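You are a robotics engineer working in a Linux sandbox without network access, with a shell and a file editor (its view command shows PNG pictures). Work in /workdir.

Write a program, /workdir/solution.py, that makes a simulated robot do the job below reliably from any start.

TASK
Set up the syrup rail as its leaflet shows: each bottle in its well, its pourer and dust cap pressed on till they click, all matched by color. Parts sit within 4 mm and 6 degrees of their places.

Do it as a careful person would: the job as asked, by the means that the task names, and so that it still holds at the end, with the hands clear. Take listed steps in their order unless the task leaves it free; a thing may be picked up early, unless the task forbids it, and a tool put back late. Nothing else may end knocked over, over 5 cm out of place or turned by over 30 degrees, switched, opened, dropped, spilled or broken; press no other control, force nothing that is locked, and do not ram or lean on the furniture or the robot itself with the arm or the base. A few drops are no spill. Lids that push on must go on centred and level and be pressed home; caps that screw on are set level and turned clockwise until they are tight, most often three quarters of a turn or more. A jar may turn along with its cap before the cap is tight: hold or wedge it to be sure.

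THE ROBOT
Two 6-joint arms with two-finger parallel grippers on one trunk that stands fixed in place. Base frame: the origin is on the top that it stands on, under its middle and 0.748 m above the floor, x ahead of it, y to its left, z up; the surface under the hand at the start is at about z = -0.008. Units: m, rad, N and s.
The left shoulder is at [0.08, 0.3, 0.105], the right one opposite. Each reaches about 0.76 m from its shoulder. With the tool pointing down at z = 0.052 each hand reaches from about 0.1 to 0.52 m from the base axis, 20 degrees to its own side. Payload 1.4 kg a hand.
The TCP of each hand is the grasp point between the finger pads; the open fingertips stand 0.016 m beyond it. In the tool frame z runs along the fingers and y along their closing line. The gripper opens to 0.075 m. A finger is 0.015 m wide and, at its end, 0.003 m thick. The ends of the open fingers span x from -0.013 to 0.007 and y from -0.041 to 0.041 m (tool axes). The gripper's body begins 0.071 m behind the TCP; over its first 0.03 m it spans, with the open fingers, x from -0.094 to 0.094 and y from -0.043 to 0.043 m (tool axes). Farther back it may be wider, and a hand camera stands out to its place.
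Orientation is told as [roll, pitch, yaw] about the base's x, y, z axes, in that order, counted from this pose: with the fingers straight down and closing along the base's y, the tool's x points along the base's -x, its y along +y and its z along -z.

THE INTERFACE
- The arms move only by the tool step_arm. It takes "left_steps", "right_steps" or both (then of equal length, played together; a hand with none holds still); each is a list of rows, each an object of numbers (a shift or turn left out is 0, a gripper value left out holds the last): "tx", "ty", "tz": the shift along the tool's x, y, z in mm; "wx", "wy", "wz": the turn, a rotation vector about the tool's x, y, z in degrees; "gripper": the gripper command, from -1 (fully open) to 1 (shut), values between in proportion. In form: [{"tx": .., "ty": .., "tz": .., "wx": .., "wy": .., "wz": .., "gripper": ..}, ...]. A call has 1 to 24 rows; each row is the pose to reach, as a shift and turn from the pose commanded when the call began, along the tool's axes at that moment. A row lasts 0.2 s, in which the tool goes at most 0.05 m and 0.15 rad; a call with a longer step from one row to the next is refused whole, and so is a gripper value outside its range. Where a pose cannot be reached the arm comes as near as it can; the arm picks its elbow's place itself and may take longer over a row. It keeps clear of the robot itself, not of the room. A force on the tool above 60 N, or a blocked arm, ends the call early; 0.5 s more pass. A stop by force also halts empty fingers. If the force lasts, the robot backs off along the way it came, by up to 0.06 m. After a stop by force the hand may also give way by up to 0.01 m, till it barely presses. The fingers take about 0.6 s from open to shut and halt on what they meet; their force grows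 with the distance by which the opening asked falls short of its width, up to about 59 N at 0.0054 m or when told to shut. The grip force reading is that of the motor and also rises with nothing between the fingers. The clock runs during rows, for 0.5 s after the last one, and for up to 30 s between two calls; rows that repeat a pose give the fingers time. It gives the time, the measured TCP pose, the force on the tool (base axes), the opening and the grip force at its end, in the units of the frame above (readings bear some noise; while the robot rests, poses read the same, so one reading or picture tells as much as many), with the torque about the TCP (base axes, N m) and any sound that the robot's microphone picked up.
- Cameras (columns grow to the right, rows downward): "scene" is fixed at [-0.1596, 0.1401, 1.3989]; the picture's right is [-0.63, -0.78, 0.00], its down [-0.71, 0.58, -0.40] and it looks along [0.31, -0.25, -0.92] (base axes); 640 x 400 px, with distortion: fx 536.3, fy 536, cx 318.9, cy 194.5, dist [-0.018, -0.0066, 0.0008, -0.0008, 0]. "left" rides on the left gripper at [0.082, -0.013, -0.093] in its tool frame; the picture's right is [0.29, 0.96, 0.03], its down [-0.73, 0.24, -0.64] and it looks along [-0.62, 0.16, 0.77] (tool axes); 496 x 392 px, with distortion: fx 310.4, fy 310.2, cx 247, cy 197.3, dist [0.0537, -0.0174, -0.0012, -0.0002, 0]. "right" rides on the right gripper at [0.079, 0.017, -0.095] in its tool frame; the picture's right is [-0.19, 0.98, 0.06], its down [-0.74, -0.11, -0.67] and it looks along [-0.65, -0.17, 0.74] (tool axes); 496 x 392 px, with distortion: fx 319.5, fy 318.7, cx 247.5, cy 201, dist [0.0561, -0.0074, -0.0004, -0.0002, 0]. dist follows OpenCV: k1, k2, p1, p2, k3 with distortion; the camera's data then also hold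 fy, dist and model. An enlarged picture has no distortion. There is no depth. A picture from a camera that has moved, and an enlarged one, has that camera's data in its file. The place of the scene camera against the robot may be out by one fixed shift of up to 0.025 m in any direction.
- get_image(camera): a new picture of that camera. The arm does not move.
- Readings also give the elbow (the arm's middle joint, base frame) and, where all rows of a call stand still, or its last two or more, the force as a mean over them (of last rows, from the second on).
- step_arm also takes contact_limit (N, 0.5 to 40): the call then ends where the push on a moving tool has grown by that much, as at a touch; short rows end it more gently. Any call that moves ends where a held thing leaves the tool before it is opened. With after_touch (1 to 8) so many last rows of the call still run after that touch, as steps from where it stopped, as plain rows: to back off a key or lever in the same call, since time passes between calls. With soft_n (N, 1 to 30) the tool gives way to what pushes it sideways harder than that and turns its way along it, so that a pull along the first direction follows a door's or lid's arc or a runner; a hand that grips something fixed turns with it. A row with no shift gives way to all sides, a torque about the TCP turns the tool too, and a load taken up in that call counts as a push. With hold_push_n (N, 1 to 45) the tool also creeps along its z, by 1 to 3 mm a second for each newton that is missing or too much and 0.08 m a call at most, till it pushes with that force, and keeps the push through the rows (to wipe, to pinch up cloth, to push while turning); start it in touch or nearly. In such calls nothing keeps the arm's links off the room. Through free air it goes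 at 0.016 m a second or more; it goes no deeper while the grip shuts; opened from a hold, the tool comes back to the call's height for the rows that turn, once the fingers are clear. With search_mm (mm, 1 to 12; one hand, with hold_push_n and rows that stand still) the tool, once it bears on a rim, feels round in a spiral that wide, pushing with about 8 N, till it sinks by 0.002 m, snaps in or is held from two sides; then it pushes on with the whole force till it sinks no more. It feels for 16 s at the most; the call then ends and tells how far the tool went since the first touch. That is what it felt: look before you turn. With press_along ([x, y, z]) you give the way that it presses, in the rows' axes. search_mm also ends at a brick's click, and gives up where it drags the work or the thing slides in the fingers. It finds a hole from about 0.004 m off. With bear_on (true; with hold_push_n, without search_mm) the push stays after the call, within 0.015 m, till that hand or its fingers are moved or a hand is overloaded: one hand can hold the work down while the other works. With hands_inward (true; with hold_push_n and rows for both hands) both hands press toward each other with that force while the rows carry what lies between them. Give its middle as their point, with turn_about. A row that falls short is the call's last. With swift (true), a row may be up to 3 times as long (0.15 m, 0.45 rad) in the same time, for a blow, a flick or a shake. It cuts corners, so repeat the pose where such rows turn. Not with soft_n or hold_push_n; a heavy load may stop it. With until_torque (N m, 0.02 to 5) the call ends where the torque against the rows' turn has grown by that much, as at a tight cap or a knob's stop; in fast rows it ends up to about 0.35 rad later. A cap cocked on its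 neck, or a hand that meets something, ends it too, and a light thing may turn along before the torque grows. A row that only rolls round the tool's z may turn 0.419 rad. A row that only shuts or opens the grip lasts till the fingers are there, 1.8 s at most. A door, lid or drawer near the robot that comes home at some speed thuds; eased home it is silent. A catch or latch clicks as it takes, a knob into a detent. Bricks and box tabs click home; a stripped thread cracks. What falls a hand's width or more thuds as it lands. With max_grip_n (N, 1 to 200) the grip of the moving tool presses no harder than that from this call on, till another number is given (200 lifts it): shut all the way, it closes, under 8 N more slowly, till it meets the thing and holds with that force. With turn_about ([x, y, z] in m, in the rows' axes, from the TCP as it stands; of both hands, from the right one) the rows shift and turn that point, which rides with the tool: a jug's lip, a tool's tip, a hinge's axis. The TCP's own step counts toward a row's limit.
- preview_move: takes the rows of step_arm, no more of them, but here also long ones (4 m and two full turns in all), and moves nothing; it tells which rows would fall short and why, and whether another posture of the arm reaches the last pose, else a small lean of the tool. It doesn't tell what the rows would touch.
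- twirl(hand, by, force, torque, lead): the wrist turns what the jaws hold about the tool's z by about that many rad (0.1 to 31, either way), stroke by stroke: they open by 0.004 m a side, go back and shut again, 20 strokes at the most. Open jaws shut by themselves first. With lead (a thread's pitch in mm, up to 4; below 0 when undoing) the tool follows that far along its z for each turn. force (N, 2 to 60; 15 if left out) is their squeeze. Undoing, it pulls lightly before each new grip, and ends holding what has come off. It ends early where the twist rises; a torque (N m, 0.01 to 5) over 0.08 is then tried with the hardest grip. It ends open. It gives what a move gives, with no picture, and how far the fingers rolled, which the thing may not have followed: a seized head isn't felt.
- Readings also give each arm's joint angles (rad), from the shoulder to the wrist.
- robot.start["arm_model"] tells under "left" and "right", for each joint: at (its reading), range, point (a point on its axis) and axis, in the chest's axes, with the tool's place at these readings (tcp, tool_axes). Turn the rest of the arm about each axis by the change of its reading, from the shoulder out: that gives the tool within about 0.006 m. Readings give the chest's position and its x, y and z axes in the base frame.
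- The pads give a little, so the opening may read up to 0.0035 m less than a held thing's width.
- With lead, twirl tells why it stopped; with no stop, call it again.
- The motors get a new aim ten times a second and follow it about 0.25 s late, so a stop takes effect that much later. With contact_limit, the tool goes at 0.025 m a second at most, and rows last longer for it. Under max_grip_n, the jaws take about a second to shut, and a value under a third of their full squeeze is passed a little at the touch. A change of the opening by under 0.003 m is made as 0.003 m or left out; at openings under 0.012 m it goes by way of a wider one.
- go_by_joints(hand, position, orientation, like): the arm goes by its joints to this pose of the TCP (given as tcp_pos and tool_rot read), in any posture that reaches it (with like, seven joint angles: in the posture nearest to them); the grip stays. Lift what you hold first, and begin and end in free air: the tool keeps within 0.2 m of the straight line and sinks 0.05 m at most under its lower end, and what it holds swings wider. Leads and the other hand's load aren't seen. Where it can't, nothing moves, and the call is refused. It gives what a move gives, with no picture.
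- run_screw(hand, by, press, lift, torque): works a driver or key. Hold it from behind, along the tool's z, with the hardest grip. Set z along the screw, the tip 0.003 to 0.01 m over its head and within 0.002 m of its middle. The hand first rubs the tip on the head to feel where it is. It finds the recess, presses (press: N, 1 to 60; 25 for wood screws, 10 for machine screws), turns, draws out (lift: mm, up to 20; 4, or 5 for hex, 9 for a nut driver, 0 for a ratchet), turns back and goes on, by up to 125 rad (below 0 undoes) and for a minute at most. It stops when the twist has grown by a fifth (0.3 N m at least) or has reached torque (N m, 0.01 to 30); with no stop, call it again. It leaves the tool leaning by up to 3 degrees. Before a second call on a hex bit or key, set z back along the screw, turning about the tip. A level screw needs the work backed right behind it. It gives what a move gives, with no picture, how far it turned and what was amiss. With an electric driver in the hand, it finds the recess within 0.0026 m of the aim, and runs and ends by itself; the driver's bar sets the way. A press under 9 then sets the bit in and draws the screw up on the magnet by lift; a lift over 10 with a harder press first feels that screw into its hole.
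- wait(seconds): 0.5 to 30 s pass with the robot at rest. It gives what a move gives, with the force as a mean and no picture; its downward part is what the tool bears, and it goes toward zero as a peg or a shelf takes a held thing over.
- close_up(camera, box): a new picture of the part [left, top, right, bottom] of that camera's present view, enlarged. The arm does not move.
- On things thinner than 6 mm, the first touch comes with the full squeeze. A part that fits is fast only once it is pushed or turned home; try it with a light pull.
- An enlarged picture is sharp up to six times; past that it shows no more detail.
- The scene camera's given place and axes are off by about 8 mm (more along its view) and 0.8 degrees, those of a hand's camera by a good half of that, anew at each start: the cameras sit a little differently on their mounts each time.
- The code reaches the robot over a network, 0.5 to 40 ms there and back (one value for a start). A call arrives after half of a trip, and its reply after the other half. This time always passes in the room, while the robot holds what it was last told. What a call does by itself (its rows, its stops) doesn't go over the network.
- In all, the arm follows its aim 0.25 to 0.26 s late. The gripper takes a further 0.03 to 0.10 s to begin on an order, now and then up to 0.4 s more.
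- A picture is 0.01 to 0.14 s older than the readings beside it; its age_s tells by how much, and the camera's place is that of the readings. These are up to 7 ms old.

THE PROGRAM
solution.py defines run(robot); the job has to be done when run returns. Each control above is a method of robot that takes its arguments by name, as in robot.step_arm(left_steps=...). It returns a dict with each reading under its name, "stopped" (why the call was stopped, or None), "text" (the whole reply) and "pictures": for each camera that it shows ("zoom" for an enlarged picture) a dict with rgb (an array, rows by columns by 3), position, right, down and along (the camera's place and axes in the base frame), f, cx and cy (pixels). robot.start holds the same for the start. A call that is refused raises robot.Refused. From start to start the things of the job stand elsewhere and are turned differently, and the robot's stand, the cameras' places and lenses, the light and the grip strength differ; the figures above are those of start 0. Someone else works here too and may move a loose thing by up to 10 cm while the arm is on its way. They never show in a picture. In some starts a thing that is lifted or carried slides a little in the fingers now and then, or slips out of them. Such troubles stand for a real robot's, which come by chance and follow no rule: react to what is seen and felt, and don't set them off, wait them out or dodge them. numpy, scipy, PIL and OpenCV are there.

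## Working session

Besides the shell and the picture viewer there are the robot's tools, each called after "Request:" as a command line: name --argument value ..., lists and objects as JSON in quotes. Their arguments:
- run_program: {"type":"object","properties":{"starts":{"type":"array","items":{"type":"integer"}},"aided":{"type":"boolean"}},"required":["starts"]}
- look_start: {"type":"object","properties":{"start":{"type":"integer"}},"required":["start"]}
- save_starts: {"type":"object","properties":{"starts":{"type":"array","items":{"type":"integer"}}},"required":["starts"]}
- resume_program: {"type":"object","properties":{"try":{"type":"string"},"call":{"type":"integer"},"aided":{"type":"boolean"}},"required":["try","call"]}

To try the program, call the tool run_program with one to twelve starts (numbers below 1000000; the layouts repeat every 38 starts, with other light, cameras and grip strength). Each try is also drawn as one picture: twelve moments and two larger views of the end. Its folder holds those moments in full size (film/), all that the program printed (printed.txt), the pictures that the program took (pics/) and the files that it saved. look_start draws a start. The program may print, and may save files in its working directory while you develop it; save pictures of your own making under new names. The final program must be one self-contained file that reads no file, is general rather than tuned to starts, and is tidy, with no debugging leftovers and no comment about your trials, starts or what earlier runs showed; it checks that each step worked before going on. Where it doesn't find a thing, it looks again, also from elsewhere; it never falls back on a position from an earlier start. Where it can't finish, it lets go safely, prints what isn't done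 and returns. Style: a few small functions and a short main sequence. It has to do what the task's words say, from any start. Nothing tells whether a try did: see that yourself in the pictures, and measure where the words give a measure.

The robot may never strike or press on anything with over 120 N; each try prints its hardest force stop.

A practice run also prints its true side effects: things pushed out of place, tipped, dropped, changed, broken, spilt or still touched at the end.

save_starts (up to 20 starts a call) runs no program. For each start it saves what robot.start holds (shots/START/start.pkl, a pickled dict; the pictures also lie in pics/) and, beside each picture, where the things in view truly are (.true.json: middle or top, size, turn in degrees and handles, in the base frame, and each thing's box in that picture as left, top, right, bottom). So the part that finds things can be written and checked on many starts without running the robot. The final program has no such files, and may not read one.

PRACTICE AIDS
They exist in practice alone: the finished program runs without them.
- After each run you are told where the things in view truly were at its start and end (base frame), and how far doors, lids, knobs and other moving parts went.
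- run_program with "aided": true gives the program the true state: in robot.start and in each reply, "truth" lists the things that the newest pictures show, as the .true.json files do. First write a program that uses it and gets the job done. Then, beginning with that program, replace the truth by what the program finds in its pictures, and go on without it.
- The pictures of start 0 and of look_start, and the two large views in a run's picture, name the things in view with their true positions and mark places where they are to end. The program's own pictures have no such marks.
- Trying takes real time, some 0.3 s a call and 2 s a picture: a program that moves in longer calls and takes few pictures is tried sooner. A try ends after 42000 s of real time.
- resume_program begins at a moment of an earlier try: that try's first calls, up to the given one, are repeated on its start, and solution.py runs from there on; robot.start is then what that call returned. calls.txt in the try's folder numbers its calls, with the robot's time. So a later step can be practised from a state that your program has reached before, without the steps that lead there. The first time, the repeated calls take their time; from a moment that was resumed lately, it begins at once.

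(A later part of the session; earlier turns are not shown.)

```bash
cd /workdir && cp -r src src_034 && cat src/kin.py src/arm.py
```

```text
import contextlib
import copy
import itertools
from collections import namedtuple

import cv2
import numpy as np
from scipy.sparse.csgraph import dijkstra
from scipy.spatial import ConvexHull
from scipy.spatial.transform import Rotation as Rot

UP = np.array([0.0, 0.0, 1.0])
SIDE = {"left": 1.0, "right": -1.0}
DOWN_POSE = np.diag([-1.0, 1.0, -1.0])
UPPER, FORE, FORE_BEND, WRIST = 0.264, 0.25224, 0.24017, 0.074
TCP_OFFSET = np.array([0.0440, 0.0, 0.1662])
Q_LOW = np.array([-2.583, -1.535, 0.035, -1.535, 0.035, -2.059])
Q_HIGH = np.array([3.019, 2.059, 3.054, 1.535, 3.106, 2.059])
SWING = np.array([0.5, 0.5, 0.4, 0.25, 0.18, 0.14])
RANDOM = np.random.default_rng(0)


def unit(v):
    v = np.asarray(v, float)
    return v / np.maximum(np.linalg.norm(v, axis=-1, keepdims=True), 1e-12)


def pose(R, p):
    T = np.zeros(np.broadcast_shapes(np.shape(R)[:-2], np.shape(p)[:-1]) + (4, 4))
    T[..., :3, :3], T[..., :3, 3], T[..., 3, 3] = R, p, 1.0
    return T


def chain(hand, q):
    """Tool pose, joint points and joint axes for (batches of) six joint angles."""
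    q = np.asarray(q, float)
    side = SIDE[hand]
    a = [q[..., i, None] for i in range(6)]
    out = np.cos(a[0]) * [1, 0, 0] - side * np.sin(a[0]) * [0, 1, 0]
    normal = np.cross(UP, out)
    lean = lambda t: np.sin(t) * out + np.cos(t) * UP
    base = np.array([0.06, 0.3 * side, 0.105]) + 0 * out
    shoulder = base + 0.02 * out
    elbow = shoulder + UPPER * lean(a[1])
    wrist = elbow + FORE * lean(a[1] + a[2] - FORE_BEND)
    link = lean(a[1] + a[2] + a[3])
    centre = wrist + WRIST * link
    x0 = np.cross(normal, link)
    z = np.sin(a[4]) * link - side * np.cos(a[4]) * normal
    x = np.cos(a[5]) * x0 - side * np.sin(a[5]) * np.cross(z, x0)
    R = np.stack([x, np.cross(z, x), z], -1)
    points = np.stack([base, shoulder, elbow, wrist, centre, centre], -2)
    axes = np.stack([-side * UP + 0 * out, normal, normal, normal, -side * x0, -side * z], -2)
    return pose(R, centre + R @ TCP_OFFSET), points, axes


def inverse(hand, T, zero_error=0.0):
    """Joint angles for (batches of) tool poses, and their margin to the limits (below 0: out of reach)."""
    side = SIDE[hand]
    x, z = T[..., :3, 0], T[..., :3, 2]
    centre = T[..., :3, 3] - T[..., :3, :3] @ TCP_OFFSET - [0.06, 0.3 * side, 0.105]
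    out = unit(centre * [1, 1, 0])
    normal = np.cross(UP, out)
    dot = lambda u, v: (u * v).sum(-1)
    link = unit(z - dot(z, normal)[..., None] * normal)
    wrist = centre - WRIST * link - 0.02 * out
    far = np.linalg.norm(wrist, axis=-1)
    bend = np.arccos(np.clip((far ** 2 - UPPER ** 2 - FORE ** 2) / (2 * UPPER * FORE), -1, 1))
    q2 = np.arctan2(dot(wrist, out), wrist[..., 2]) - np.arctan2(FORE * np.sin(bend), UPPER + FORE * np.cos(bend))
    q3 = bend + FORE_BEND
    q4 = (np.arctan2(dot(link, out), link[..., 2]) - q2 - q3 + np.pi) % (2 * np.pi) - np.pi
    x0 = np.cross(normal, link)
    q = np.stack([-side * np.arctan2(out[..., 1], out[..., 0]), q2, q3, q4,
                  np.arccos(np.clip(-side * dot(z, normal), -1, 1)),
                  np.arctan2(-side * dot(x, np.cross(z, x0)), dot(x, x0))], -1)
    return q, np.minimum(np.minimum(q - zero_error - Q_LOW, Q_HIGH - q + zero_error).min(-1), 0.5 * (bend - 0.2))


def jacobian(hand, q, point=None):
    """How a point that rides with the tool (the TCP unless given) moves with each joint."""
    T, points, axes = chain(hand, q)
    return np.cross(axes, (T[:3, 3] if point is None else point) - points).T


def read_pose(r, hand):
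    return pose(Rot.from_euler("xyz", r[hand + "_tool_rot"]).as_matrix() @ DOWN_POSE, r[hand + "_tcp_pos"])


def read_joints(r, hand):
    return np.delete(np.array(r[hand + "_joint angles"], float), 2)


# ---------------------------------------------------------------- solids and clearance

class Trouble(Exception):
    """A step that did not work."""


class Barred(Trouble):
    """The robot would not take a posture."""


class Lost(Trouble):
    """A thing is not where it was last seen."""


class Moved(Trouble):
    """A part has been seen to move from its place."""


def twist(v):
    """Pose from a shift and a rotation vector."""
    v = np.asarray(v, float)
    return pose(Rot.from_rotvec(v[..., 3:]).as_matrix(), v[..., :3])


def shifted(T, by):
    return pose(T[..., :3, :3], T[..., :3, 3] + by)


def carry(T, points):
    """Points (n, 3) taken from the frame(s) T into its parent frame."""
    return points @ np.swapaxes(T[..., :3, :3], -1, -2) + T[..., None, :3, 3]


def frame(origin, z, toward=(0.8, 0.6, 0.001)):
    """Pose with the given z axis, whose x axis is as near as can be to `toward`."""
    z = unit(z)
    y = unit(np.cross(z, toward))
    return pose(np.stack(np.broadcast_arrays(np.cross(y, z), y, z), -1), origin)


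def flat(x, y, z, yaw):
    return twist([x, y, z, 0, 0, yaw])


class Solid:
    """A box (three half sizes) or a cylinder (radius, half height) about `middle` in the frame T."""

    def __init__(self, T, middle, half):
        self.R, self.middle, self.half = T[:3, :3], T[:3, :3] @ middle + T[:3, 3], np.array(half)
        self.radius = np.linalg.norm(half)

    def distance(self, points):
        p = (points - self.middle) @ self.R
        if len(self.half) == 2:
            p = np.stack([np.hypot(p[..., 0], p[..., 1]), p[..., 2]], -1)
        d = np.abs(p) - self.half
        return np.sqrt((np.maximum(d, 0) ** 2).sum(-1)) + np.minimum(d.max(-1), 0)


class Hull:
    """The convex solid around some corners."""

    def __init__(self, corners):
        self.planes = np.unique(ConvexHull(corners).equations.round(7), axis=0)
        self.middle, self.radius = np.mean(corners, 0), np.inf

    def distance(self, points):
        return (points @ self.planes[:, :3].T + self.planes[:, 3]).max(-1)

    def hides(self, eye, points):
        closing = (points - eye) @ self.planes[:, :3].T + 1e-15
        cut = -(self.planes[:, :3] @ eye + self.planes[:, 3]) / closing
        return np.where(closing < 0, cut, 0).max(-1) < np.where(closing > 0, cut, 1).min(-1)


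def rod(a, b, radius):
    return Solid(frame((a + b) / 2, b - a), [0, 0, 0], [radius, np.linalg.norm(b - a) / 2 + 0.8 * radius])


# A finger's sections: z, least x, greatest x and thickness (tool axes).
FINGER = np.array([[0.016, -0.005, 0.0065, 0.003], [-0.010, -0.030, 0.007, 0.008],
                   [-0.035, -0.057, 0.007, 0.017], [-0.054, -0.095, 0.007, 0.024]])


def hand_balls(width, mount):
    """Balls (x, y, z, radius in tool axes) that fill the fingers, the gripper's body and its camera."""
    balls = []
    for z in (0.0145, 0.009, 0.002, -0.007, -0.018, -0.032, -0.046, -0.062):
        low, high, thick = (np.interp(-z, -FINGER[:, 0], column) for column in FINGER.T[1:])
        balls += [[x, side * (width + thick) / 2, z, thick / 2] for side in (-1, 1)
                  for x in np.linspace(low + thick / 2, high - thick / 2, 3 + (z < 0.005))]
    balls += [[x, y, -0.076, 0.022] for x in (-0.078, -0.044, -0.01) for y in (-0.028, 0, 0.028)]
    lens = mount[:3, 3] - 0.012 * mount[:3, 2]
    balls += [[*lens, 0.023]] + [[*p, 0.012] for p in np.linspace(lens, [-0.02, 0, -0.13], 6)[1:-1]]
    return np.array(balls + [[-0.044, 0, z, 0.037] for z in (-0.12, -0.15, -0.18)])


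def hand_blocks(width, margin):
    """Corners of convex blocks that cover the fingers and the palm (tool axes)."""
    grown = FINGER + margin * np.array([1, -1, 1, 1])
    blocks = [[[x, side * (width / 2 + y), z] for z, low, high, thick in grown[i:i + 2] for x in (low, high) for y in (0, thick)]
              for side in (-1, 1) for i in range(len(FINGER) - 1)]
    return np.array(blocks + [list(itertools.product((-0.1, -0.003), (-0.07, 0.07), (-0.056, -0.075)))])


# ---------------------------------------------------------------- pictures

class Picture:
    """An undistorted picture with its camera's pose."""

    def __init__(self, data, T):
        self.rgb, self.f, self.centre, self.T = data["rgb"], data["f"], np.array([data["cx"], data["cy"]]), T
        self.blocks = []

    def without(self, block):
        """The same picture, less what a block covers."""
        masked = copy.copy(self)
        masked.blocks = self.blocks + [block]
        return masked

    def pixels(self, points):
        p = (points - self.T[:3, 3]) @ self.T[:3, :3]
        return self.f * p[..., :2] / np.maximum(p[..., 2:], 1e-4) + self.centre

    def rays(self, pixels):
        d = (np.asarray(pixels, float) - self.centre) / self.f
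        return unit(np.concatenate([d, np.ones_like(d[..., :1])], -1)) @ self.T[:3, :3].T


def camera_pose(data):
    return pose(Rot.from_matrix(np.array([data["right"], data["down"], data["along"]]).T).as_matrix(), data["position"])


def sample(image, pixels):
    """Values of an image at an (n, m, 2) array of pixel places."""
    return cv2.remap(image, np.clip(pixels, -9, 9999).astype(np.float32), None, cv2.INTER_LINEAR)


# ---------------------------------------------------------------- one arm

PARK = np.array([-0.5, -0.6, 1.9, 1.0, 1.57, 0.0])
STIFFNESS = np.array([80.0, 80.0, 80.0, 10.0, 10.0, 10.0])
GIVE = np.array([0.0008, 0.0045, 0.002])
FRICTION = np.array([0.006, 0.011, 0.017, 0.017, 0.009, 0.008])


def between(joints, link, shares):
    """Points along one link of the arm, from the joint points (n, 6, 3)."""
    return joints[:, link, None] + np.array(shares)[:, None] * (joints[:, link + 1, None] - joints[:, link, None])


def weight_torques(hand, q):
    """Rough torque of the arm's own weight about each joint."""
    T, P, axes = chain(hand, q)
    x, z = T[..., :3, 0], T[..., :3, 2]
    masses = [(1.2, 2, (P[..., 1, :] + P[..., 2, :]) / 2), (1.0, 3, (P[..., 2, :] + P[..., 3, :]) / 2),
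              (0.4, 4, P[..., 4, :]), (1.0, 6, P[..., 4, :] + 0.06 * z + 0.012 * x)]
    return sum((np.cross(at[..., None, :] - P, -9.81 * kg * UP) * axes).sum(-1) * (np.arange(6) < joints)
               for kg, joints, at in masses)


class Arm:
    """Moves one arm in true joint angles, which differ from the motors' readings by a calibrated error."""

    def __init__(self, robot, name, room):
        self.robot, self.name, self.room = robot, name, room
        self.lens = robot.start["pictures"][name]
        self.command = np.delete(robot.start["arm_model"][name]["at"], 2)
        self.told_mount = np.linalg.inv(chain(name, self.command)[0]) @ camera_pose(self.lens)
        self.mount = self.told_mount
        self.zero_error, self.give, self.drag = np.zeros(6), GIVE, np.outer([-1, 1], FRICTION)
        self.held, self.shunned, self.clicked = None, [], False
        self.note(robot.start)
        self.reset_command()

    def note(self, reply):
        """Take the joint angles from a reply, sharpened by the finer reading of the tool's place."""
        q = read_joints(reply, self.name)
        J = jacobian(self.name, q)
        miss = np.array(reply[self.name + "_tcp_pos"]) - chain(self.name, q)[0][:3, 3]
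        self.reading = q + J.T @ np.linalg.solve(J @ J.T + 0.03 * np.eye(3), miss)
        self.width = reply[self.name + "_width"]
        self.clicked |= any(line.startswith("heard") and ("snap" in line or "click" in line) for line in reply["text"].splitlines())
        self.reply = reply

    def error(self, q, command):
        """True joint angles less the read ones: a zero error, and bending and play under the load."""
        load = weight_torques(self.name, q) - STIFFNESS * (command - q)
        return self.zero_error + np.repeat(self.give[:2], 3) * load + self.give[2] * np.tanh(load / 0.2)

    @property
    def q(self):
        return self.reading + self.error(self.reading, self.command)

    @property
    def T(self):
        return chain(self.name, self.q)[0]

    @property
    def load(self):
        """The held part where it is in the room."""
        return self.held.at(self.T @ self.held.T)

    def solve(self, T):
        return inverse(self.name, T, self.zero_error)

    def reset_command(self):
        """Command the place where the arm is, so that the commanded pose is known again."""
        self.command = np.clip(self.reading, Q_LOW + 0.005, Q_HIGH - 0.005)
        T = chain(self.name, self.command)[0]
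        angles = Rot.from_matrix(T[:3, :3] @ DOWN_POSE).as_euler("xyz")
        with contextlib.suppress(self.robot.Refused):
            self.note(self.robot.go_by_joints(hand=self.name, position=T[:3, 3].tolist(), orientation=angles.tolist(),
                                              like=np.insert(self.command, 2, 0).tolist()))

    def rows(self, aims):
        """The motors' aims (n, 6) as rows of steps."""
        steps = np.linalg.inv(chain(self.name, self.command)[0]) @ chain(self.name, aims)[0]
        numbers = np.c_[steps[:, :3, 3] * 1000, Rot.from_matrix(steps[:, :3, :3]).as_rotvec(degrees=True)]
        return {self.name + "_steps": [dict(zip(("tx", "ty", "tz", "wx", "wy", "wz"), row)) for row in numbers.tolist()]}

    def allows(self, T):
        """Ask the robot whether it would take a pose; if not, the posture is shunned."""
        q = self.solve(T)[0]
        barred = "no clear posture" in self.robot.preview_move(**self.rows(q[None] - self.zero_error))["text"]
        self.shunned += [q] * barred
        return not barred

    def play(self, path, lead):
        """Send true joint angles as rows, with the motors' aims ahead of them by `lead`."""
        rough = path - self.zero_error
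        aims = np.clip(path - self.error(rough, rough + lead) + lead, Q_LOW + 0.005, Q_HIGH - 0.005)
        for part in np.array_split(np.arange(len(aims)), (len(aims) + 23) // 24):
            try:
                self.note(self.robot.step_arm(**self.rows(aims[part]), swift=True))
                self.command = aims[part[-1]]
                stopped = self.reply["stopped"]
                barred = "out of reach" in self.reply["text"] or np.abs(self.q - path[part[-1]]).max() > 0.2
            except self.robot.Refused:
                stopped, barred = None, True
            if stopped or barred:
                log("STOP", stopped, self.reading, aims[part[-1]])
                self.room.reset_commands()
                raise Trouble(f"the {self.name} arm was {stopped}") if stopped else Barred(f"the {self.name} arm fell short")

    def set_grip(self, width, **options):
        rows = [{"gripper": float(np.clip(1 - 2 * width / 0.075, -1, 1))}]
        self.note(self.robot.step_arm(**{self.name + "_steps": rows}, **options))

    def solids(self, q):
        T, P, _ = chain(self.name, q)
        return [rod(P[0] - 0.08 * UP, P[0], 0.055), rod(P[1], P[2], 0.05), rod(P[2], P[3], 0.065),
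                rod(P[3], P[4], 0.08), Solid(T, [0.005, 0, -0.07], [0.105, 0.065, 0.09])]

    def clearance(self, q, width=None, skip=()):
        """Least distance of the arm and its load from everything else, for joint angles (n, 6).

        With a width, this is for a later move, with the hand empty and opened so far."""
        T, P, axes = chain(self.name, q)
        balls = hand_balls(self.width if width is None else width, self.mount)
        if width is None and self.held:
            balls = np.r_[self.held.balls(), balls]
        motor = P[:, 4] + 0.06 * SIDE[self.name] * axes[:, 4]
        points = np.concatenate([carry(T, balls[:, :3]), between(P, 2, [0, 0.25, 0.5, 0.75, 1]), motor[:, None]], 1)
        radii = np.r_[balls[:, 3], 0.05, 0.04, 0.035, 0.035, 0.04, 0.04]
        low, high = points.min(0) - radii[:, None], points.max(0) + radii[:, None]
        gaps = []
        for solid in self.room.solids(self, skip, planning=width is not None):
            near = np.linalg.norm(np.clip(solid.middle, low, high) - solid.middle, axis=1) < solid.radius + 0.05
            gaps.append((solid.distance(points[:, near]) - radii[near]).min(1, initial=0.05))
        gaps += [0.5 * (np.linalg.norm((q - bad) * SWING, axis=1) - 0.05) for bad in self.shunned]
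        off_first_axis = ((P[:, 4] - P[:, 0]) * unit(P[:, 1] - P[:, 0])).sum(1) - 0.035
        return np.min(gaps + [self.own_clearance(q, balls[:-3]), off_first_axis], 0)

    def own_clearance(self, q, balls):
        """Least distance of balls that ride with the tool from the arm's own base and links."""
        T, P, _ = chain(self.name, q)
        own = np.concatenate([P[:, :1] - 0.06 * UP, between(P, 1, [0, 0.2, 0.4, 0.6, 0.8, 1]), between(P, 2, [0.3, 0.55])], 1)
        radii = balls[:, 3, None] + np.r_[0.058, 0.056, [0.044] * 7]
        return (np.linalg.norm(carry(T, balls[:, :3])[:, :, None] - own[:, None], axis=-1) - radii).min((1, 2))

    def route(self, goal):
        """Corners of a free way in joint space, from a lazily checked graph of random postures."""
        ends = np.array([self.q, goal])
        least = self.clearance(ends) - 0.002

        def free(q, room):
            return self.clearance(q) > np.minimum((least + 5 * room * np.abs(q[:, None] - ends) @ SWING).min(1), room)

        def passable(a, b, room):
            return free(np.linspace(a, b, 3 + int(np.abs(b - a) @ SWING / 0.012)), room).all()

        if passable(*ends, 0.025):
            return ends
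        for room, spread in itertools.product((0.025, 0.016, 0.008), (0.15, 0.3, 0.6)):
            q = ends[0] + np.clip(RANDOM.uniform(-0.4, 1.4, (400, 1)), 0, 1) * (goal - ends[0])
            q = np.clip(q + spread * RANDOM.normal([0, -0.5, -0.5, 0, 0, 0], 1, (400, 6)), Q_LOW + 0.25, Q_HIGH - 0.25)
            q[:, 2] = np.maximum(q[:, 2], 0.6)
            T = chain(self.name, ends)[0][:, None]
            away = RANDOM.uniform(0, 0.1, (2, 30, 1)) * UP - RANDOM.uniform(0, 0.1, (2, 30, 1)) * T[..., :3, 2]
            exits, margin = self.solve(shifted(T, away + RANDOM.normal(0, 0.05 * spread, away.shape)).reshape(-1, 4, 4))
            nodes = np.r_[ends, RANDOM.permutation(exits[(margin > 0.03) & free(exits, room)])[:20], q[free(q, room + 0.005)][:35]]
            cost = np.linalg.norm((nodes[:, None] - nodes) * SWING, axis=-1) + 0.03
            checked = set()
            for _ in range(200):
                before = dijkstra(cost, indices=1, return_predecessors=True)[1]
                if before[0] < 0:
                    break
                way = [0]
                while way[-1] != 1:
                    way.append(before[way[-1]])
                legs = set(zip(way, way[1:]))
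                for a, b in legs - checked:
                    cost[a, b] = cost[b, a] = cost[a, b] * passable(nodes[a], nodes[b], room)
                if all(cost[leg] for leg in legs):
                    return nodes[way]
                checked |= legs
        raise Trouble(f"the {self.name} arm has no free way")

    def paced(self, q, speed):
        """Rows along a finely given path, eased at both ends."""
        T = chain(self.name, q)[0]
        steps = np.linalg.inv(T[:-1]) @ T[1:]
        rows = np.max([np.linalg.norm(steps[:, :3, 3], axis=1) / (0.2 * speed), np.abs(np.diff(q, axis=0)).max(1) / 0.22,
                       Rot.from_matrix(steps[:, :3, :3]).magnitude() / 0.26], 0)
        clock = np.r_[0, np.cumsum(rows + 1e-9)]
        pace = np.r_[0.5, np.ones(int(clock[-1])), 0.5]
        times = np.cumsum(pace) / pace.sum() * clock[-1]
        return np.stack([np.interp(times, clock, joint) for joint in q.T], 1)

    def travel(self, a, b):
        """Go from one posture to another, creeping where it is narrow."""
        q = np.linspace(a, b, 40)
        wide = np.flatnonzero(self.clearance(q) > 0.02)
        first, last = wide[[0, -1]] if len(wide) > 4 else (39, 39)
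        if first > 0:
            self.creep(self.paced(q[:first + 1], 0.05), free=False)
        if last > first:
            self.play(self.paced(q[first:last + 1], 0.17 if self.held else 0.25), self.drag.mean(0))
        if last < 39:
            self.creep(self.paced(q[last:], 0.05), free=False)

    def go(self, goal):
        """Travel to joint angles by a free way, and by another if the robot bars that one."""
        for _ in range(3):
            corners = self.route(goal)
            try:
                for a, b in zip(corners, corners[1:]):
                    self.travel(a, b)
                return
            except Barred:
                if np.abs(self.q - b).max() > 0.2:
                    self.shunned.append(self.q + 0.2 * unit(b - self.q))
        raise Barred(f"the {self.name} arm does not get there")

    def park(self):
        for _ in range(4):
            if np.abs(self.q - PARK).max() < 0.15:
                return
            with contextlib.suppress(Trouble):
                self.go(PARK)
        raise Trouble(f"the {self.name} arm cannot get out of the way")

    def rest(self, seconds=0.5):
        self.note(self.robot.wait(seconds=seconds))

    def feel_friction(self):
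        """Rock the joints, with the tool nearly still, to learn how far each aim must lead to move its joint either way."""
        q, middle = self.q, self.drag.mean(0)
        sways = np.array(list(itertools.product((1, -1), repeat=6))) * (FRICTION + 0.014)
        sway = sways[np.argmin(np.linalg.norm(np.sign(sways) @ jacobian(self.name, q).T, axis=1))]
        leads = []
        for lead in (middle + sway, middle - sway):
            self.play(np.tile(q, (3, 1)), lead)
            leads.append(self.command - self.reading)
        band = (np.ptp(leads, axis=0) + np.minimum(np.ptp(self.drag, axis=0), 2 * np.abs(sway))) / 2
        self.drag = np.mean(leads, 0) + np.outer([-0.5, 0.5], band)

    def creep(self, path, free=True):
        """Follow joint angles exactly, leading each joint by its friction, which is learnt anew in free air."""
        path = np.r_[[self.q], path]
        moving = np.ptp(path, axis=0) * np.maximum(np.linalg.norm(jacobian(self.name, self.q), axis=0), 0.1) > 0.0004
        forward = np.diff(path, axis=0) > 0
        lead = np.where(moving, np.where(forward, self.drag[1], self.drag[0]), self.drag.mean(0))
        self.play(np.r_[path, path[[-1, -1]]], np.r_[lead[:1], lead, lead[[-1, -1]]])
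        if free:
            self.drag[forward[-1] * 1, np.arange(6)] += 0.5 * moving * (self.command - self.reading - lead[-1])

    def glide(self, T, speed=0.025, free=True):
        """Creep to a pose in a straight line."""
        step = np.linalg.inv(self.T) @ T
        way = np.r_[step[:3, 3], Rot.from_matrix(step[:3, :3]).as_rotvec()]
        q, margin = self.solve(self.T @ twist(np.linspace(0 * way, way, 20)))
        if margin.min() < -0.03:
            raise Trouble(f"the {self.name} arm cannot reach")
        self.creep(self.paced(q, speed), free)

    def look(self, target=None, radius=None, margin=0.0015):
        """A picture of the hand's camera: all that it sees, or enlarged about a target."""
        size = np.array(self.lens["rgb"].shape[1::-1])
        box = np.r_[0, 0, size]
        if target is not None:
            whole = Picture(self.lens, self.T @ self.mount)
            half = np.clip(whole.f * radius / np.linalg.norm(target - whole.T[:3, 3]), 33, size[1] / 2) * size / size[1]
            middle = np.clip(whole.pixels(target), half, size - half)
            box = np.r_[middle - half, middle + half]
        data = self.robot.close_up(camera=self.name, box=np.round(box).astype(int).tolist())["pictures"]["zoom"]
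        reading = inverse(self.name, camera_pose(data) @ np.linalg.inv(self.told_mount))[0]
        picture = Picture(data, chain(self.name, reading + self.error(reading, self.command))[0] @ self.mount)
        picture.hand, picture.reading, picture.command, picture.width = self.name, reading, self.command, self.width
        picture.blocks = [Hull(carry(picture.T @ np.linalg.inv(self.mount), block)) for block in hand_blocks(self.width, margin)]
        return picture

    def sees(self, q, points):
        """Which points (k, 3) the camera sees past its own hand in each posture (n, 6)."""
        own = Picture({**self.lens, "f": 1.1 * self.lens["f"]}, self.mount)
        own.blocks = [Hull(block) for block in hand_blocks(self.width, 0.004)]
        local = carry(np.linalg.inv(chain(self.name, q)[0]), points).reshape(-1, 3)
        return in_sight(own, local, [self.held] if self.held else []).reshape(len(q), len(points))

    def viewpoints(self, points, near, far, skip=(), around=None):
        """Random free postures that face some points, the ways from those to the camera, and the share seen of them."""
        target = points.mean(0)
        back = unit(RANDOM.normal(size=(12000, 3)) + 0.7 * UP)
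        sight = frame(np.zeros(3), RANDOM.uniform([-0.45, -0.42, 1], [0.45, -0.1, 1], back.shape))
        cameras = frame(target + back * RANDOM.uniform(near, far, (len(back), 1)), -back, RANDOM.normal(size=back.shape))
        T = cameras @ np.linalg.inv(self.mount @ sight)
        if around is not None:
            T = np.r_[chain(self.name, around + RANDOM.normal(size=(600, 6)) * RANDOM.uniform(0.02, 0.07, (600, 1)) / SWING)[0], T]
        q, margin = self.solve(T)
        q = q[(margin > 0.08) & (strain(q) < 1)][:900]
        q = np.r_[[PARK], q]
        q = q[np.r_[True, self.clearance(q)[1:] > 0.028]]
        ways = (chain(self.name, q)[0] @ self.mount)[:, :3, 3] - target
        lines = (points[::4] + target)[:, None, None] / 2 + np.geomspace(0.06, 0.9, 14)[:, None, None] * ways
        gap = np.min([solid.distance(lines).min(1) for solid in self.room.solids(self, skip)], 0)
        return q, ways, self.sees(q, points).mean(1) * np.clip(0.5 + gap / 0.006, 0.1, 1).mean(0)


def strain(q):
    """How near postures come to those in which the arm is inexact: folded back, stretched, or with the wrist in line."""
    return (((-0.5 - q[..., 1]) / 0.5).clip(0) ** 2 + ((0.85 - q[..., 2]) / 0.35).clip(0) ** 2
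            + ((0.65 - np.sin(q[..., 4])) / 0.27).clip(0) ** 2 + ((np.abs(q[..., 0]) - 1.7) / 0.4).clip(0) ** 2)
```

```bash
cd /workdir && cat src/room.py src/plan.py
```

```text
# ---------------------------------------------------------------- the room as far as it is known

LEAFLET_LEAN = 0.54
# Height above the rail's foot of each part's lower end when it is home, and of the opening that it enters.
SEAT = {"bottle": 0.012, "pourer": 0.1283, "cap": 0.1693}
MOUTH = {"bottle": 0.045, "pourer": 0.147, "cap": 0.195}


class Room:
    """The arms, and where the things stand. Until it has been looked over, all that lies low counts as filled."""

    def __init__(self, robot):
        self.table, self.surveyed, self.bare, self.worktop = 0.0, False, None, None
        self.leaflet = Hull([[x, y, z] for y in (-0.55, 0.55) for x, z in ((0.39, 0), (0.54, 0.26), (0.95, 0.26), (0.95, 0))])
        self.things, self.heaps, self.doubted, self.order = {}, [], [], None
        # Parts, as (kind, colour), that were let go in their seats, that are taken to be there now, and that are home.
        self.entered, self.placed, self.done = set(), set(), set()
        self.arms = {name: Arm(robot, name, self) for name in SIDE}

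    def fixtures(self):
        """The robot's post and feet, the leaflet and the cloth."""
        feet = [Solid(np.eye(4), [0.06, y, 0], [0.04, 0.1, 0.022]) for y in (-0.3, 0.3)] + [Solid(np.eye(4), [0, 0, 0], [0.055, 0.04])]
        return feet + [rod(np.zeros(3), np.array([-0.1, 0, 0.6]), 0.06), self.leaflet] + self.heaps

    def solids(self, arm, skip=(), planning=False):
        """All that an arm must keep clear of; in planning, the other arm counts as parked."""
        solids = [Solid(np.eye(4), [0, 0, self.table - 1.003], [3, 3, 1])] + self.fixtures()
        if not self.surveyed and "unknown" not in skip:
            solids.append(Solid(np.eye(4), [0.6, 0, 0], [0.52, 1.5, 0.15 if len(self.done) <= len(COLOURS) else 0.2]))
        solids += [solid for other in self.arms.values() if other is not arm for solid in other.solids(PARK if planning else other.q)]
        return solids + [solid for name, thing in self.things.items() if name not in skip for solid in thing.solids()]

    def settled(self):
        """Names of the things that are not to be picked up."""
        return ["rail", "board"] + [f"{colour} {kind}" for kind, colour in self.placed]

    def rail_block(self):
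        return Hull([self.things["rail"].point(z, x, y) for x in (-0.15, 0.15) for y in (-0.046, 0.046) for z in (-0.01, 0.045)])

    def seat(self, kind, colour):
        """A part as it is to stand in the rail."""
        rail = self.things["rail"]
        return Body(kind, colour, pose(rail.T[:3, :3], rail.point(SEAT[kind], WELLS[self.order.index(colour)][0] / 1000)), rail.size)

    def put(self, thing):
        """Note where a thing is; what stands in the rail goes with it."""
        self.things[thing.name] = thing
        if thing.kind == "rail":
            for kind, colour in self.placed:
                self.put(self.seat(kind, colour))

    def follow(self, part):
        """Shift the rail to where a part that stands in it was just seen."""
        rail = self.things["rail"]
        self.put(rail.at(shifted(rail.T, part.T[:3, 3] - self.seat(part.kind, part.colour).T[:3, 3])))

    def reset_commands(self):
        """A stop of either arm changes the commanded pose of both."""
        for arm in self.arms.values():
            arm.reset_command()

    def work_with(self, arm):
        """Have any other arm out of the way."""
        for other in self.arms.values():
            if other is not arm:
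                other.park()

    def level(self, thing):
        """Take the table's height from a thing that was just seen resting on it or on the board."""
        foot = thing.T[:3, 3] if thing.kind == "rail" else thing.lowest()
        board = self.things.get("board")
        on_board = board and (np.abs(carry(np.linalg.inv(board.T), foot[None])[0, :2]) < np.array([0.12, 0.1]) * board.size).all()
        table = foot[2] - (0.008 * board.size if on_board else 0)
        if abs(table - self.things["rail"].T[2, 3]) < 0.018:
            self.table = table
            if board:
                board.T[2, 3] = table - 0.002


def tour(arm, postures):
    """Pictures from all postures that can be reached, nearest first."""
    pictures, postures = [], list(postures)
    while postures:
        try:
            arm.go(postures.pop(int(np.argmin([np.abs(q - arm.q).max() for q in postures]))))
        except Trouble:
            continue
        arm.rest(0.8)
        pictures.append(arm.look(margin=0.005))
    arm.park()
    return pictures


def raise_arms(room):
    for arm in room.arms.values():
        arm.play(arm.paced(np.linspace(arm.q, arm.q - [0, 0.35, 0, 0, 0, 0], 20), 0.15), 0.0)
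    room.work_with(None)


def leaflet_views(arm, sheet, count):
    """Pictures of the leaflet from postures that differ as much as they can."""
    q, ways, _ = map(np.concatenate, zip(*(arm.viewpoints(sheet[None, :3, 3], 0.22, 0.55) for _ in range(3))))
    q = q[np.argsort(-unit(ways) @ sheet[:3, 2])[:max(count, (unit(ways) @ sheet[:3, 2] > 0.6).sum())]]
    chosen = [0]
    while len(chosen) < count:
        chosen.append(np.argmax(np.linalg.norm((q[:, None] - q[chosen]) * [1, 1, 1, 1, 1, 0.5], axis=-1).min(1)))
    return tour(arm, q[chosen])


def learn_arms(room):
    """Find the leaflet, calibrate both arms on its print, and note the space that it takes."""
    sheet_at = lambda y: frame([0.54, y, 0.12], [-np.cos(LEAFLET_LEAN), 0, np.sin(LEAFLET_LEAN)], [0, -1, 0])
    pictures = [p for arm in room.arms.values() for p in leaflet_views(arm, sheet_at(0.12 * SIDE[arm.name]), 3)]
    for count in (13, 8, 8):
        features = [print_features(p, sheet_at(0.15 * SIDE[p.hand])) for p in pictures]
        places = np.concatenate([[[0, 0, 0.1]]] + [f[2] for f in features if f])
        sheet = sheet_at(np.median(places[(places[:, 2] > 0.04) & (places[:, 2] < 0.26), 1]))
        log("leaflet y", sheet[1, 3])
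        pictures += [p for arm in room.arms.values() for p in leaflet_views(arm, sheet, count)]
        try:
            printed = calibrate(pictures, sheet, room.arms)
        except Trouble:
            continue
        normal = np.linalg.svd(printed - printed.mean(0), full_matrices=False)[2][2]
        stand = frame(printed.mean(0), UP, normal * np.sign(normal[0]))
        low, high = np.percentile(carry(np.linalg.inv(stand), printed), [0.2, 99.8], axis=0)
        foot, top, lean = -stand[2, 3] - 0.01, high[2] + 0.018, np.tan(np.arcsin(abs(normal[2])))
        outline = ((foot * lean, foot), (top * lean, top), (top * lean + 0.035, foot))
        room.leaflet = Hull(carry(stand, np.array([[x, y, z] for y in (low[1] - 0.016, high[1] + 0.016) for x, z in outline])))
        return
    raise Trouble("the arms could not be calibrated on the leaflet")


def sweep(room):
    """Pictures that show each place within reach a few times."""
    room.work_with(None)
    pictures = []
    cells = GROUND[::20, ::20].reshape(-1, 3) + (room.table + 0.02) * UP
    for arm in room.arms.values():
        arm.set_grip(0.075)
        reach = np.linalg.norm(cells - [0.06, 0.3 * SIDE[arm.name], 0], axis=1)
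        own = cells[(cells[:, 1] * SIDE[arm.name] > -0.1) & (cells[:, 0] > -0.02) & (reach > 0.09) & (reach < 0.6)]
        q = np.concatenate([arm.viewpoints(cell[None], 0.3, 0.45)[0][:40] for cell in RANDOM.permutation(own)[:12]])
        eyes = (chain(arm.name, q)[0] @ arm.mount)[:, None, :3, 3]
        shown = arm.sees(q, own) & arm.sees(q, own + 0.06 * UP) & np.array([~room.leaflet.hides(eye[0], own) for eye in eyes])
        shown &= (np.linalg.norm(eyes - own, axis=-1) < 0.55) & (unit(eyes - own)[..., 2] > 0.55)
        need, chosen = np.ones(len(own)), []
        for _ in range(10):
            chosen.append(np.argmax(shown @ need))
            need[shown[chosen[-1]]] *= 0.35
            shown[np.linalg.norm(eyes[:, 0] - eyes[chosen[-1], 0], axis=1) < 0.04] = False
        pictures += tour(arm, q[chosen])
    return [picture.without(room.leaflet) for picture in pictures]


def flank_views(room):
    """Pictures of both flanks of the rail, as square as the cameras can get."""
    rail, pictures = room.things["rail"], []
    for arm in room.arms.values():
        postures = []
        for side in (-1, 1):
            points = np.array([rail.point(0.03, x / 1000, 0.045 * side) for x, _ in WELLS])
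            q, ways, share = arm.viewpoints(points, 0.25, 0.45, skip=("unknown", "rail"))
            postures.append(q[np.argmax(share * np.minimum(unit(ways) @ rail.T[:3, 1] * side, 0.6))])
        pictures += tour(arm, postures)
    return pictures


def loose_parts(room, pictures, colour):
    """The parts of one colour that the pictures show outside the rail."""
    rail = room.things["rail"]
    pictures = [picture.without(room.rail_block()) for picture in pictures]
    placed, parts = [room.seat(kind, colour) for kind in BAND if (kind, colour) in room.placed], []
    for kinds in (["bottle"], ["pourer", "cap"]):
        kinds = [kind for kind in kinds if (kind, colour) not in room.placed]
        doubted = [part for part in room.doubted if part.colour == colour and part.kind in kinds]
        parts += find_parts(pictures, kinds, colour, room.table, rail.size, placed + parts + doubted)
    return parts


def find_rail(room, pictures):
    """Note the rail and the order of its colours; later on it is known by the bottles that stand in it, too."""
    known = room.things.get("rail")
    rail, score = find_row("rail", pictures, room.table, known.size if known else 1.0)
    log("rail", score, rail and (rail.T[:3, 3], rail.size))
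    bottles = [bottle for kind, colour in room.placed if kind == "bottle"
               for bottle in find_parts(pictures, [kind], colour, room.table, known.size) if bottle.upright]
    if len(bottles) < 2 and score < 0.3 - 0.1 * len(bottles):
        raise Trouble("the rail was not found")
    if not known:
        room.put(rail)
        room.table = rail.T[2, 3]
        room.order = read_labels(rail, pictures) or read_labels(rail, pictures + flank_views(room))
        if not room.order:
            del room.things["rail"]
            raise Trouble("the rail's labels could not be read")
    elif bottles:
        x = np.array([WELLS[room.order.index(bottle.colour)][0] for bottle in bottles]) * known.size / 1000
        feet = np.array([bottle.point(0.064) for bottle in bottles]) * [1, 1, 0] + known.T[2, 3] * UP
        along = unit((x - x.mean()) @ feet if len(x) > 1 else rail.T[:3, 0] * x[0] * ((feet[0] - rail.T[:3, 3]) @ rail.T[:3, 0]))
        room.put(known.at(frame(feet.mean(0) - x.mean() * along, UP, along)))
    else:
        room.put(known.at(frame(rail.T[:3, 3], UP, rail.T[:3, 0] * (rail.T[:3, 0] @ known.T[:3, 0]))))


def survey(room):
    """Look the table over, again if anything is missing, and note the rail, the board, the loose parts and the cloth."""
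    room.surveyed, room.placed, pictures = False, set(room.done), []
    for sweeps_left in (2, 1, 0):
        pictures += sweep(room)
        DEBUG["sweep"] = pictures
        try:
            find_rail(room, pictures)
        except Trouble:
            if sweeps_left:
                continue
            raise
        parts = [part for colour in COLOURS for part in loose_parts(room, pictures, colour)]
        log("found", *[f"{p.colour[0]}{p.kind[0]}{p.score:.2f}" for p in parts])
        room.doubted = []
        loose = {(part.kind, part.colour) for part in parts}
        if len(loose | room.entered) == len(BAND) * len(COLOURS):
            break
    room.placed = room.entered - loose
    rail = room.things["rail"]
    board, score = find_row("board", pictures, rail.T[2, 3], rail.size)
    room.things, room.table = {}, rail.T[2, 3]
    for thing in [rail] + [board] * int(score > 0.2) + parts:
        room.put(thing)
    room.heaps = find_heaps(pictures, room.table, [t for t in room.things.values() if t.colour == "green"])
    room.bare, room.surveyed = clutter(pictures, room.table), True
    spots = [thing.T[:2, 3] for thing in room.things.values()] + [(0.06, -0.3), (0.06, 0.3)]
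    room.worktop = room.worktop or Hull([[x, y, z] for x, y in spots for z in (-1, 1)])


# ---------------------------------------------------------------- choosing grips

# Where the pads take a part: height on it, its width there, depth of its axis behind the fingertips, how bad that is,
# whether it will do for seating the part, the room beside each open finger, and the angle by which closing turns the part.
PLAY = 0.006
Hold = namedtuple("Hold", "height width depth cost seats play slant", defaults=(True, PLAY, 0.0))
HOLDS = {"bottle": [Hold(0.076, 0.048, 0.017, 0.0), Hold(0.084, 0.048, 0.010, 0.6), Hold(0.060, 0.048, 0.014, 0.4),
                    Hold(0.125, 0.025, 0.008, 2.0), Hold(0.025, 0.048, 0.012, 2.0, False)],
         "pourer": [Hold(0.0285, 0.028, 0.009, 0.0), Hold(0.0270, 0.028, 0.005, 1.2), Hold(0.035, 0.028, 0.009, 1.0),
                    Hold(0.054, 0.0066, 0.005, 1.0, False), Hold(0.008, 0.017, 0.004, 1.0, False)],
         "cap": [Hold(0.018, 0.0144, 0.0055, 0.0), Hold(0.018, 0.0144, 0.004, 1.0), Hold(0.018, 0.0144, 0.0045, 1.5, True, 0.003),
                 Hold(0.008, 0.0144, 0.004, 1.5, False)]}
SLANTED = {kind: [hold._replace(cost=hold.cost + 4, seats=False, slant=slant) for hold in holds for slant in (-0.5, 0.5)
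                  if hold.width < 0.026 and hold.play == PLAY] for kind, holds in HOLDS.items()}
STAND_OFF = {"bottle": 0.06, "pourer": 0.045, "cap": 0.035}
# A ring of the board is as wide as the collar of the pourer in it, so the fingertips keep above this height.
ABOVE_RING = 0.0218
# Angles between the fingers and the part's way down; above 0 the hand's camera is on the part's lower side.
TILTS = np.radians(np.arange(-130, 141, 5))
TURNS = twist(np.outer(np.radians(np.arange(0, 360, 10)), [0, 0, 0, 0, 0, 1]))
HARDEST = 52.0
Move = namedtuple("Move", "cost arm hold start end goal")


def opening(part, hold):
    return (hold.width * part.size + 0.012 * abs(hold.slant)) / np.cos(hold.slant) + 2 * hold.play


def back_off(T, by):
    return shifted(T, -by * T[..., :3, 2])


def grips(part, hold):
    """The part's pose in the tool's frame for each tilt, and whether it then stays clear of the palm and the camera."""
    down = np.c_[np.sin(TILTS), 0 * TILTS, np.cos(TILTS)]
    pad = np.array([0.001, 0, 0.016]) - hold.depth * np.array([0.38, 0, 0.92])
    poses = flat(0, 0, 0, hold.slant) @ frame(pad + hold.height * part.size * down, -down, [0, 1, 0])
    balls = hand_balls(opening(part, hold), frame([0.08, 0, -0.094], [-0.64, 0, 0.76]))
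    return poses, np.array([min((s.distance(balls[:, :3]) - balls[:, 3]).min() for s in part.at(T).solids()) > 0.004 for T in poses])


def reach(arm, part, held, fits, width, lift):
    """For each pose in the hand, the cost and the tool's pose of the best way to close in on a part and to lift it."""
    T = frame(part.T[:3, 3], part.T[:3, 2], [0.01, 0, 1]) @ TURNS @ np.linalg.inv(held)[:, None]
    back = -STAND_OFF[part.kind] * T[..., :3, 2]
    q, margin = arm.solve(shifted(T, np.stack([0 * back, 0.4 * back, back, 0 * back + lift * UP])))
    margin = margin.min(0)
    good = fits[:, None] & (margin > (0.0 if arm.held else 0.04)) & (np.ptp(q, axis=0).max(-1) < 0.7) & (np.abs(T[..., 2, 1]) < 0.55)
    gaps = np.full(q.shape[:3], -1.0)
    if good.any():
        gaps[:, good] = [arm.clearance(one[good], width, skip=(part.name,)) for one in q]
        # No other loose part may come between the fingers.
        gaps[0, good] = np.minimum(gaps[0, good], arm.clearance(q[0, good], 0.0, skip=(part.name, *arm.room.settled())))
    cost = (((0.007 - gaps.min(0)) / 0.003).clip(0) ** 2 + ((0.02 - gaps[2:].min(0)) / 0.012).clip(0) ** 2 - 15 * gaps.min(0).clip(0, 0.02)
            + ((0.2 - margin) / 0.12).clip(0) ** 2 + strain(q).max(0) + (T[..., 2, 1] / 0.3) ** 2 + 0.3)
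    cost[gaps.min(0) < -0.005] = np.inf
    return cost.min(1), T[np.arange(len(held)), cost.argmin(1)]


def headroom(part, seated):
    """How far above its place a part is carried."""
    return (MOUTH[part.kind] - SEAT[part.kind]) * part.size + 0.018 if seated else 0.04


def options(room, part, holds, seated=False):
    """`reach` for each hold and arm, the nearer arm first; at the seat, the tilt has to suit aiming and pressing."""
    suits = ((TILTS - 0.25) / 1.2) ** 2 if part.kind == "bottle" else np.where(TILTS > 0.3, np.abs((TILTS - 0.75) / 0.55) ** 3, np.inf)
    found = {}
    for arm, hold in itertools.product(sorted(room.arms.values(), key=lambda arm: -SIDE[arm.name] * part.T[1, 3]), holds):
        held, fits = grips(part, hold)
        if part.kind == "pourer" and part.upright and not seated:
            tips = carry(np.linalg.inv(held), np.array([[x, 0, FINGER[0, 0]] for x in FINGER[0, 1:3]]))
            fits &= tips[..., 2].min(1) > ABOVE_RING * part.size
        cost, T = reach(arm, part, held, fits & (hold.seats or not seated), opening(part, hold), headroom(part, seated))
        found[arm, hold] = cost + (suits if seated else 0), T
    return found


def best_move(starts, ends, goal):
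    """The cheapest grip that suits both ends of a move."""
    ends = {(arm, *hold[:3]): end for (arm, hold), end in ends.items()}
    moves = []
    for (arm, hold), (cost, T) in starts.items():
        end_cost, end = ends[(arm, *hold[:3])]
        total = hold.cost + cost + end_cost
        i = total.argmin()
        moves.append(Move(total[i], arm, hold, T[i], end[i], goal))
    return min(moves, key=lambda move: move.cost)


def resting_places(room, part, arms, count):
    """The part set down on bare table, in places that these arms reach with ease, with its foot toward the last of them."""
    length = BAND[part.kind][2] * part.size
    spots, bare = GROUND[::5, ::5].reshape(-1, 3) + (room.table + 0.02) * UP, room.bare[::5, ::5].ravel()
    solids = room.fixtures() + [s for name, t in room.things.items() if name != part.name for s in t.solids()]
    space = np.min([bare] + [solid.distance(spots) for solid in solids], 0) - length / 2
    hemmed = sum(((0.15 - np.min([solid.distance(spots + 0.06 * UP) for solid in group], 0)) / 0.05).clip(0)
                 for group in ([room.leaflet], [solid for solid in solids if solid is not room.leaflet and solid.middle[2] > room.table + 0.04])) ** 2
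    ways = [np.array([0.06, 0.3 * SIDE[arm.name]]) - spots[:, :2] for arm in arms]
    cost = sum(((np.linalg.norm(way, axis=1) - 0.31) / 0.1) ** 2 for way in ways) + ((0.04 - space) / 0.015).clip(0) ** 2 + hemmed
    cost += ((0.15 - spots[:, 0]) / 0.04).clip(0) ** 2 + (room.worktop.distance(spots) / 0.03).clip(0) ** 2
    for n in range(count):
        i = np.argmin(cost + RANDOM.uniform(0, 1, len(cost)))
        cost += np.linalg.norm(spots - spots[i], axis=1) < 0.04
        yaw = np.arctan2(-ways[-1][i, 1], -ways[-1][i, 0]) + RANDOM.uniform(-1.5, 1.5)
        # A pourer rests most firmly on both its plug and its collar.
        axis = UP if part.kind == "bottle" and n % 2 else unit([np.cos(yaw), np.sin(yaw), 0.33 * (part.kind == "pourer")])
        laid = part.at(frame(spots[i] - axis * length / 2, axis))
        tight = ((0.03 - space[i] - 0.3 * length * laid.upright) / 0.012).clip(0) ** 2
        yield laid.at(shifted(laid.T, (room.table - laid.lowest()[2]) * UP)), tight + 0.3 * hemmed[i]


def plan(room, part):
    """The next move of a part: to its seat, or else to a place where it can be taken better."""
    holds = HOLDS[part.kind]
    cheapest = lambda side: min(((cost.min() + hold.cost, arm) for (arm, hold), (cost, _) in side.items()), key=lambda pair: pair[0])
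    starts, ends = options(room, part, holds), options(room, room.seat(part.kind, part.colour), holds, seated=True)
    if cheapest(starts)[0] > 5 and not part.upright:
        starts.update(options(room, part, SLANTED[part.kind]))
    least, arms = zip(cheapest(starts), cheapest(ends))
    best = best_move(starts, ends, None)
    for n, (laid, tight) in enumerate(resting_places(room, part, arms, 30)):
        if best.cost <= sum(least) + 3.5 + 0.01 * n ** 2 - 1.5 * (best.goal is not None):
            break
        stop = options(room, laid, holds)
        first = best_move(starts, stop, laid)
        first = first._replace(cost=first.cost + min(best_move(stop, ends, None).cost, least[1] + 12) + tight + 1)
        best = min(best, first, key=lambda move: move.cost)
    return best


def firmest(arm, T):
    """The hardest push down from a pose, before the motors' aims lie too far ahead of the tool or in the arm itself."""
    q, forces = arm.solve(T)[0], np.arange(12.0, HARDEST + 1)
    aims = q - np.outer(forces, jacobian(arm.name, q)[2] / STIFFNESS)
    steps = np.linalg.inv(T) @ chain(arm.name, aims)[0]
    aims -= arm.zero_error
    good = (np.linalg.norm(steps[:, :3, 3], axis=1) < 0.195) & (Rot.from_matrix(steps[:, :3, :3]).magnitude() < 0.64)
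    good &= ((aims > Q_LOW) & (aims < Q_HIGH)).all(1) & (arm.own_clearance(aims, hand_balls(0.03, arm.mount)[:-3]) > 0)
    return forces[np.argmin(np.r_[good[1:], False])]


def plan_press(room, part):
    """The grip that can press hardest on a part which stands in its seat."""
    moves = [Move(cost + hold.cost + (HARDEST - firmest(arm, T)) / 3, arm, hold, T, T, None)
             for arm in room.arms.values() for hold in HOLDS[part.kind] if hold.seats
             for cost, T in zip(*reach(arm, part, *grips(part, hold), opening(part, hold), 0.0)) if cost < np.inf]
    return min(moves, key=lambda move: move.cost, default=Move(np.inf, *[None] * 5))


def choose(room, planner, part):
    """The best move that the robot agrees to."""
    for _ in range(8):
        move = planner(room, part)
        if move.cost == np.inf:
            break
        room.work_with(move.arm)
        if all(move.arm.allows(back_off(T, by)) for T in (move.start, move.end) for by in (0, STAND_OFF[part.kind])):
            log_move(move, part)
            return move
        log("not allowed", move.arm.shunned[-1])
    raise Trouble(f"the {part.name} cannot be reached")


def placing(arm, goal, seated):
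    """The cost and the tool's pose of the best way to have the held part at a goal."""
    cost, T = reach(arm, goal, arm.held.T[None], np.array([True]), arm.width + 2 * PLAY + 0.002, headroom(goal, seated))
    return cost[0], T[0]
```

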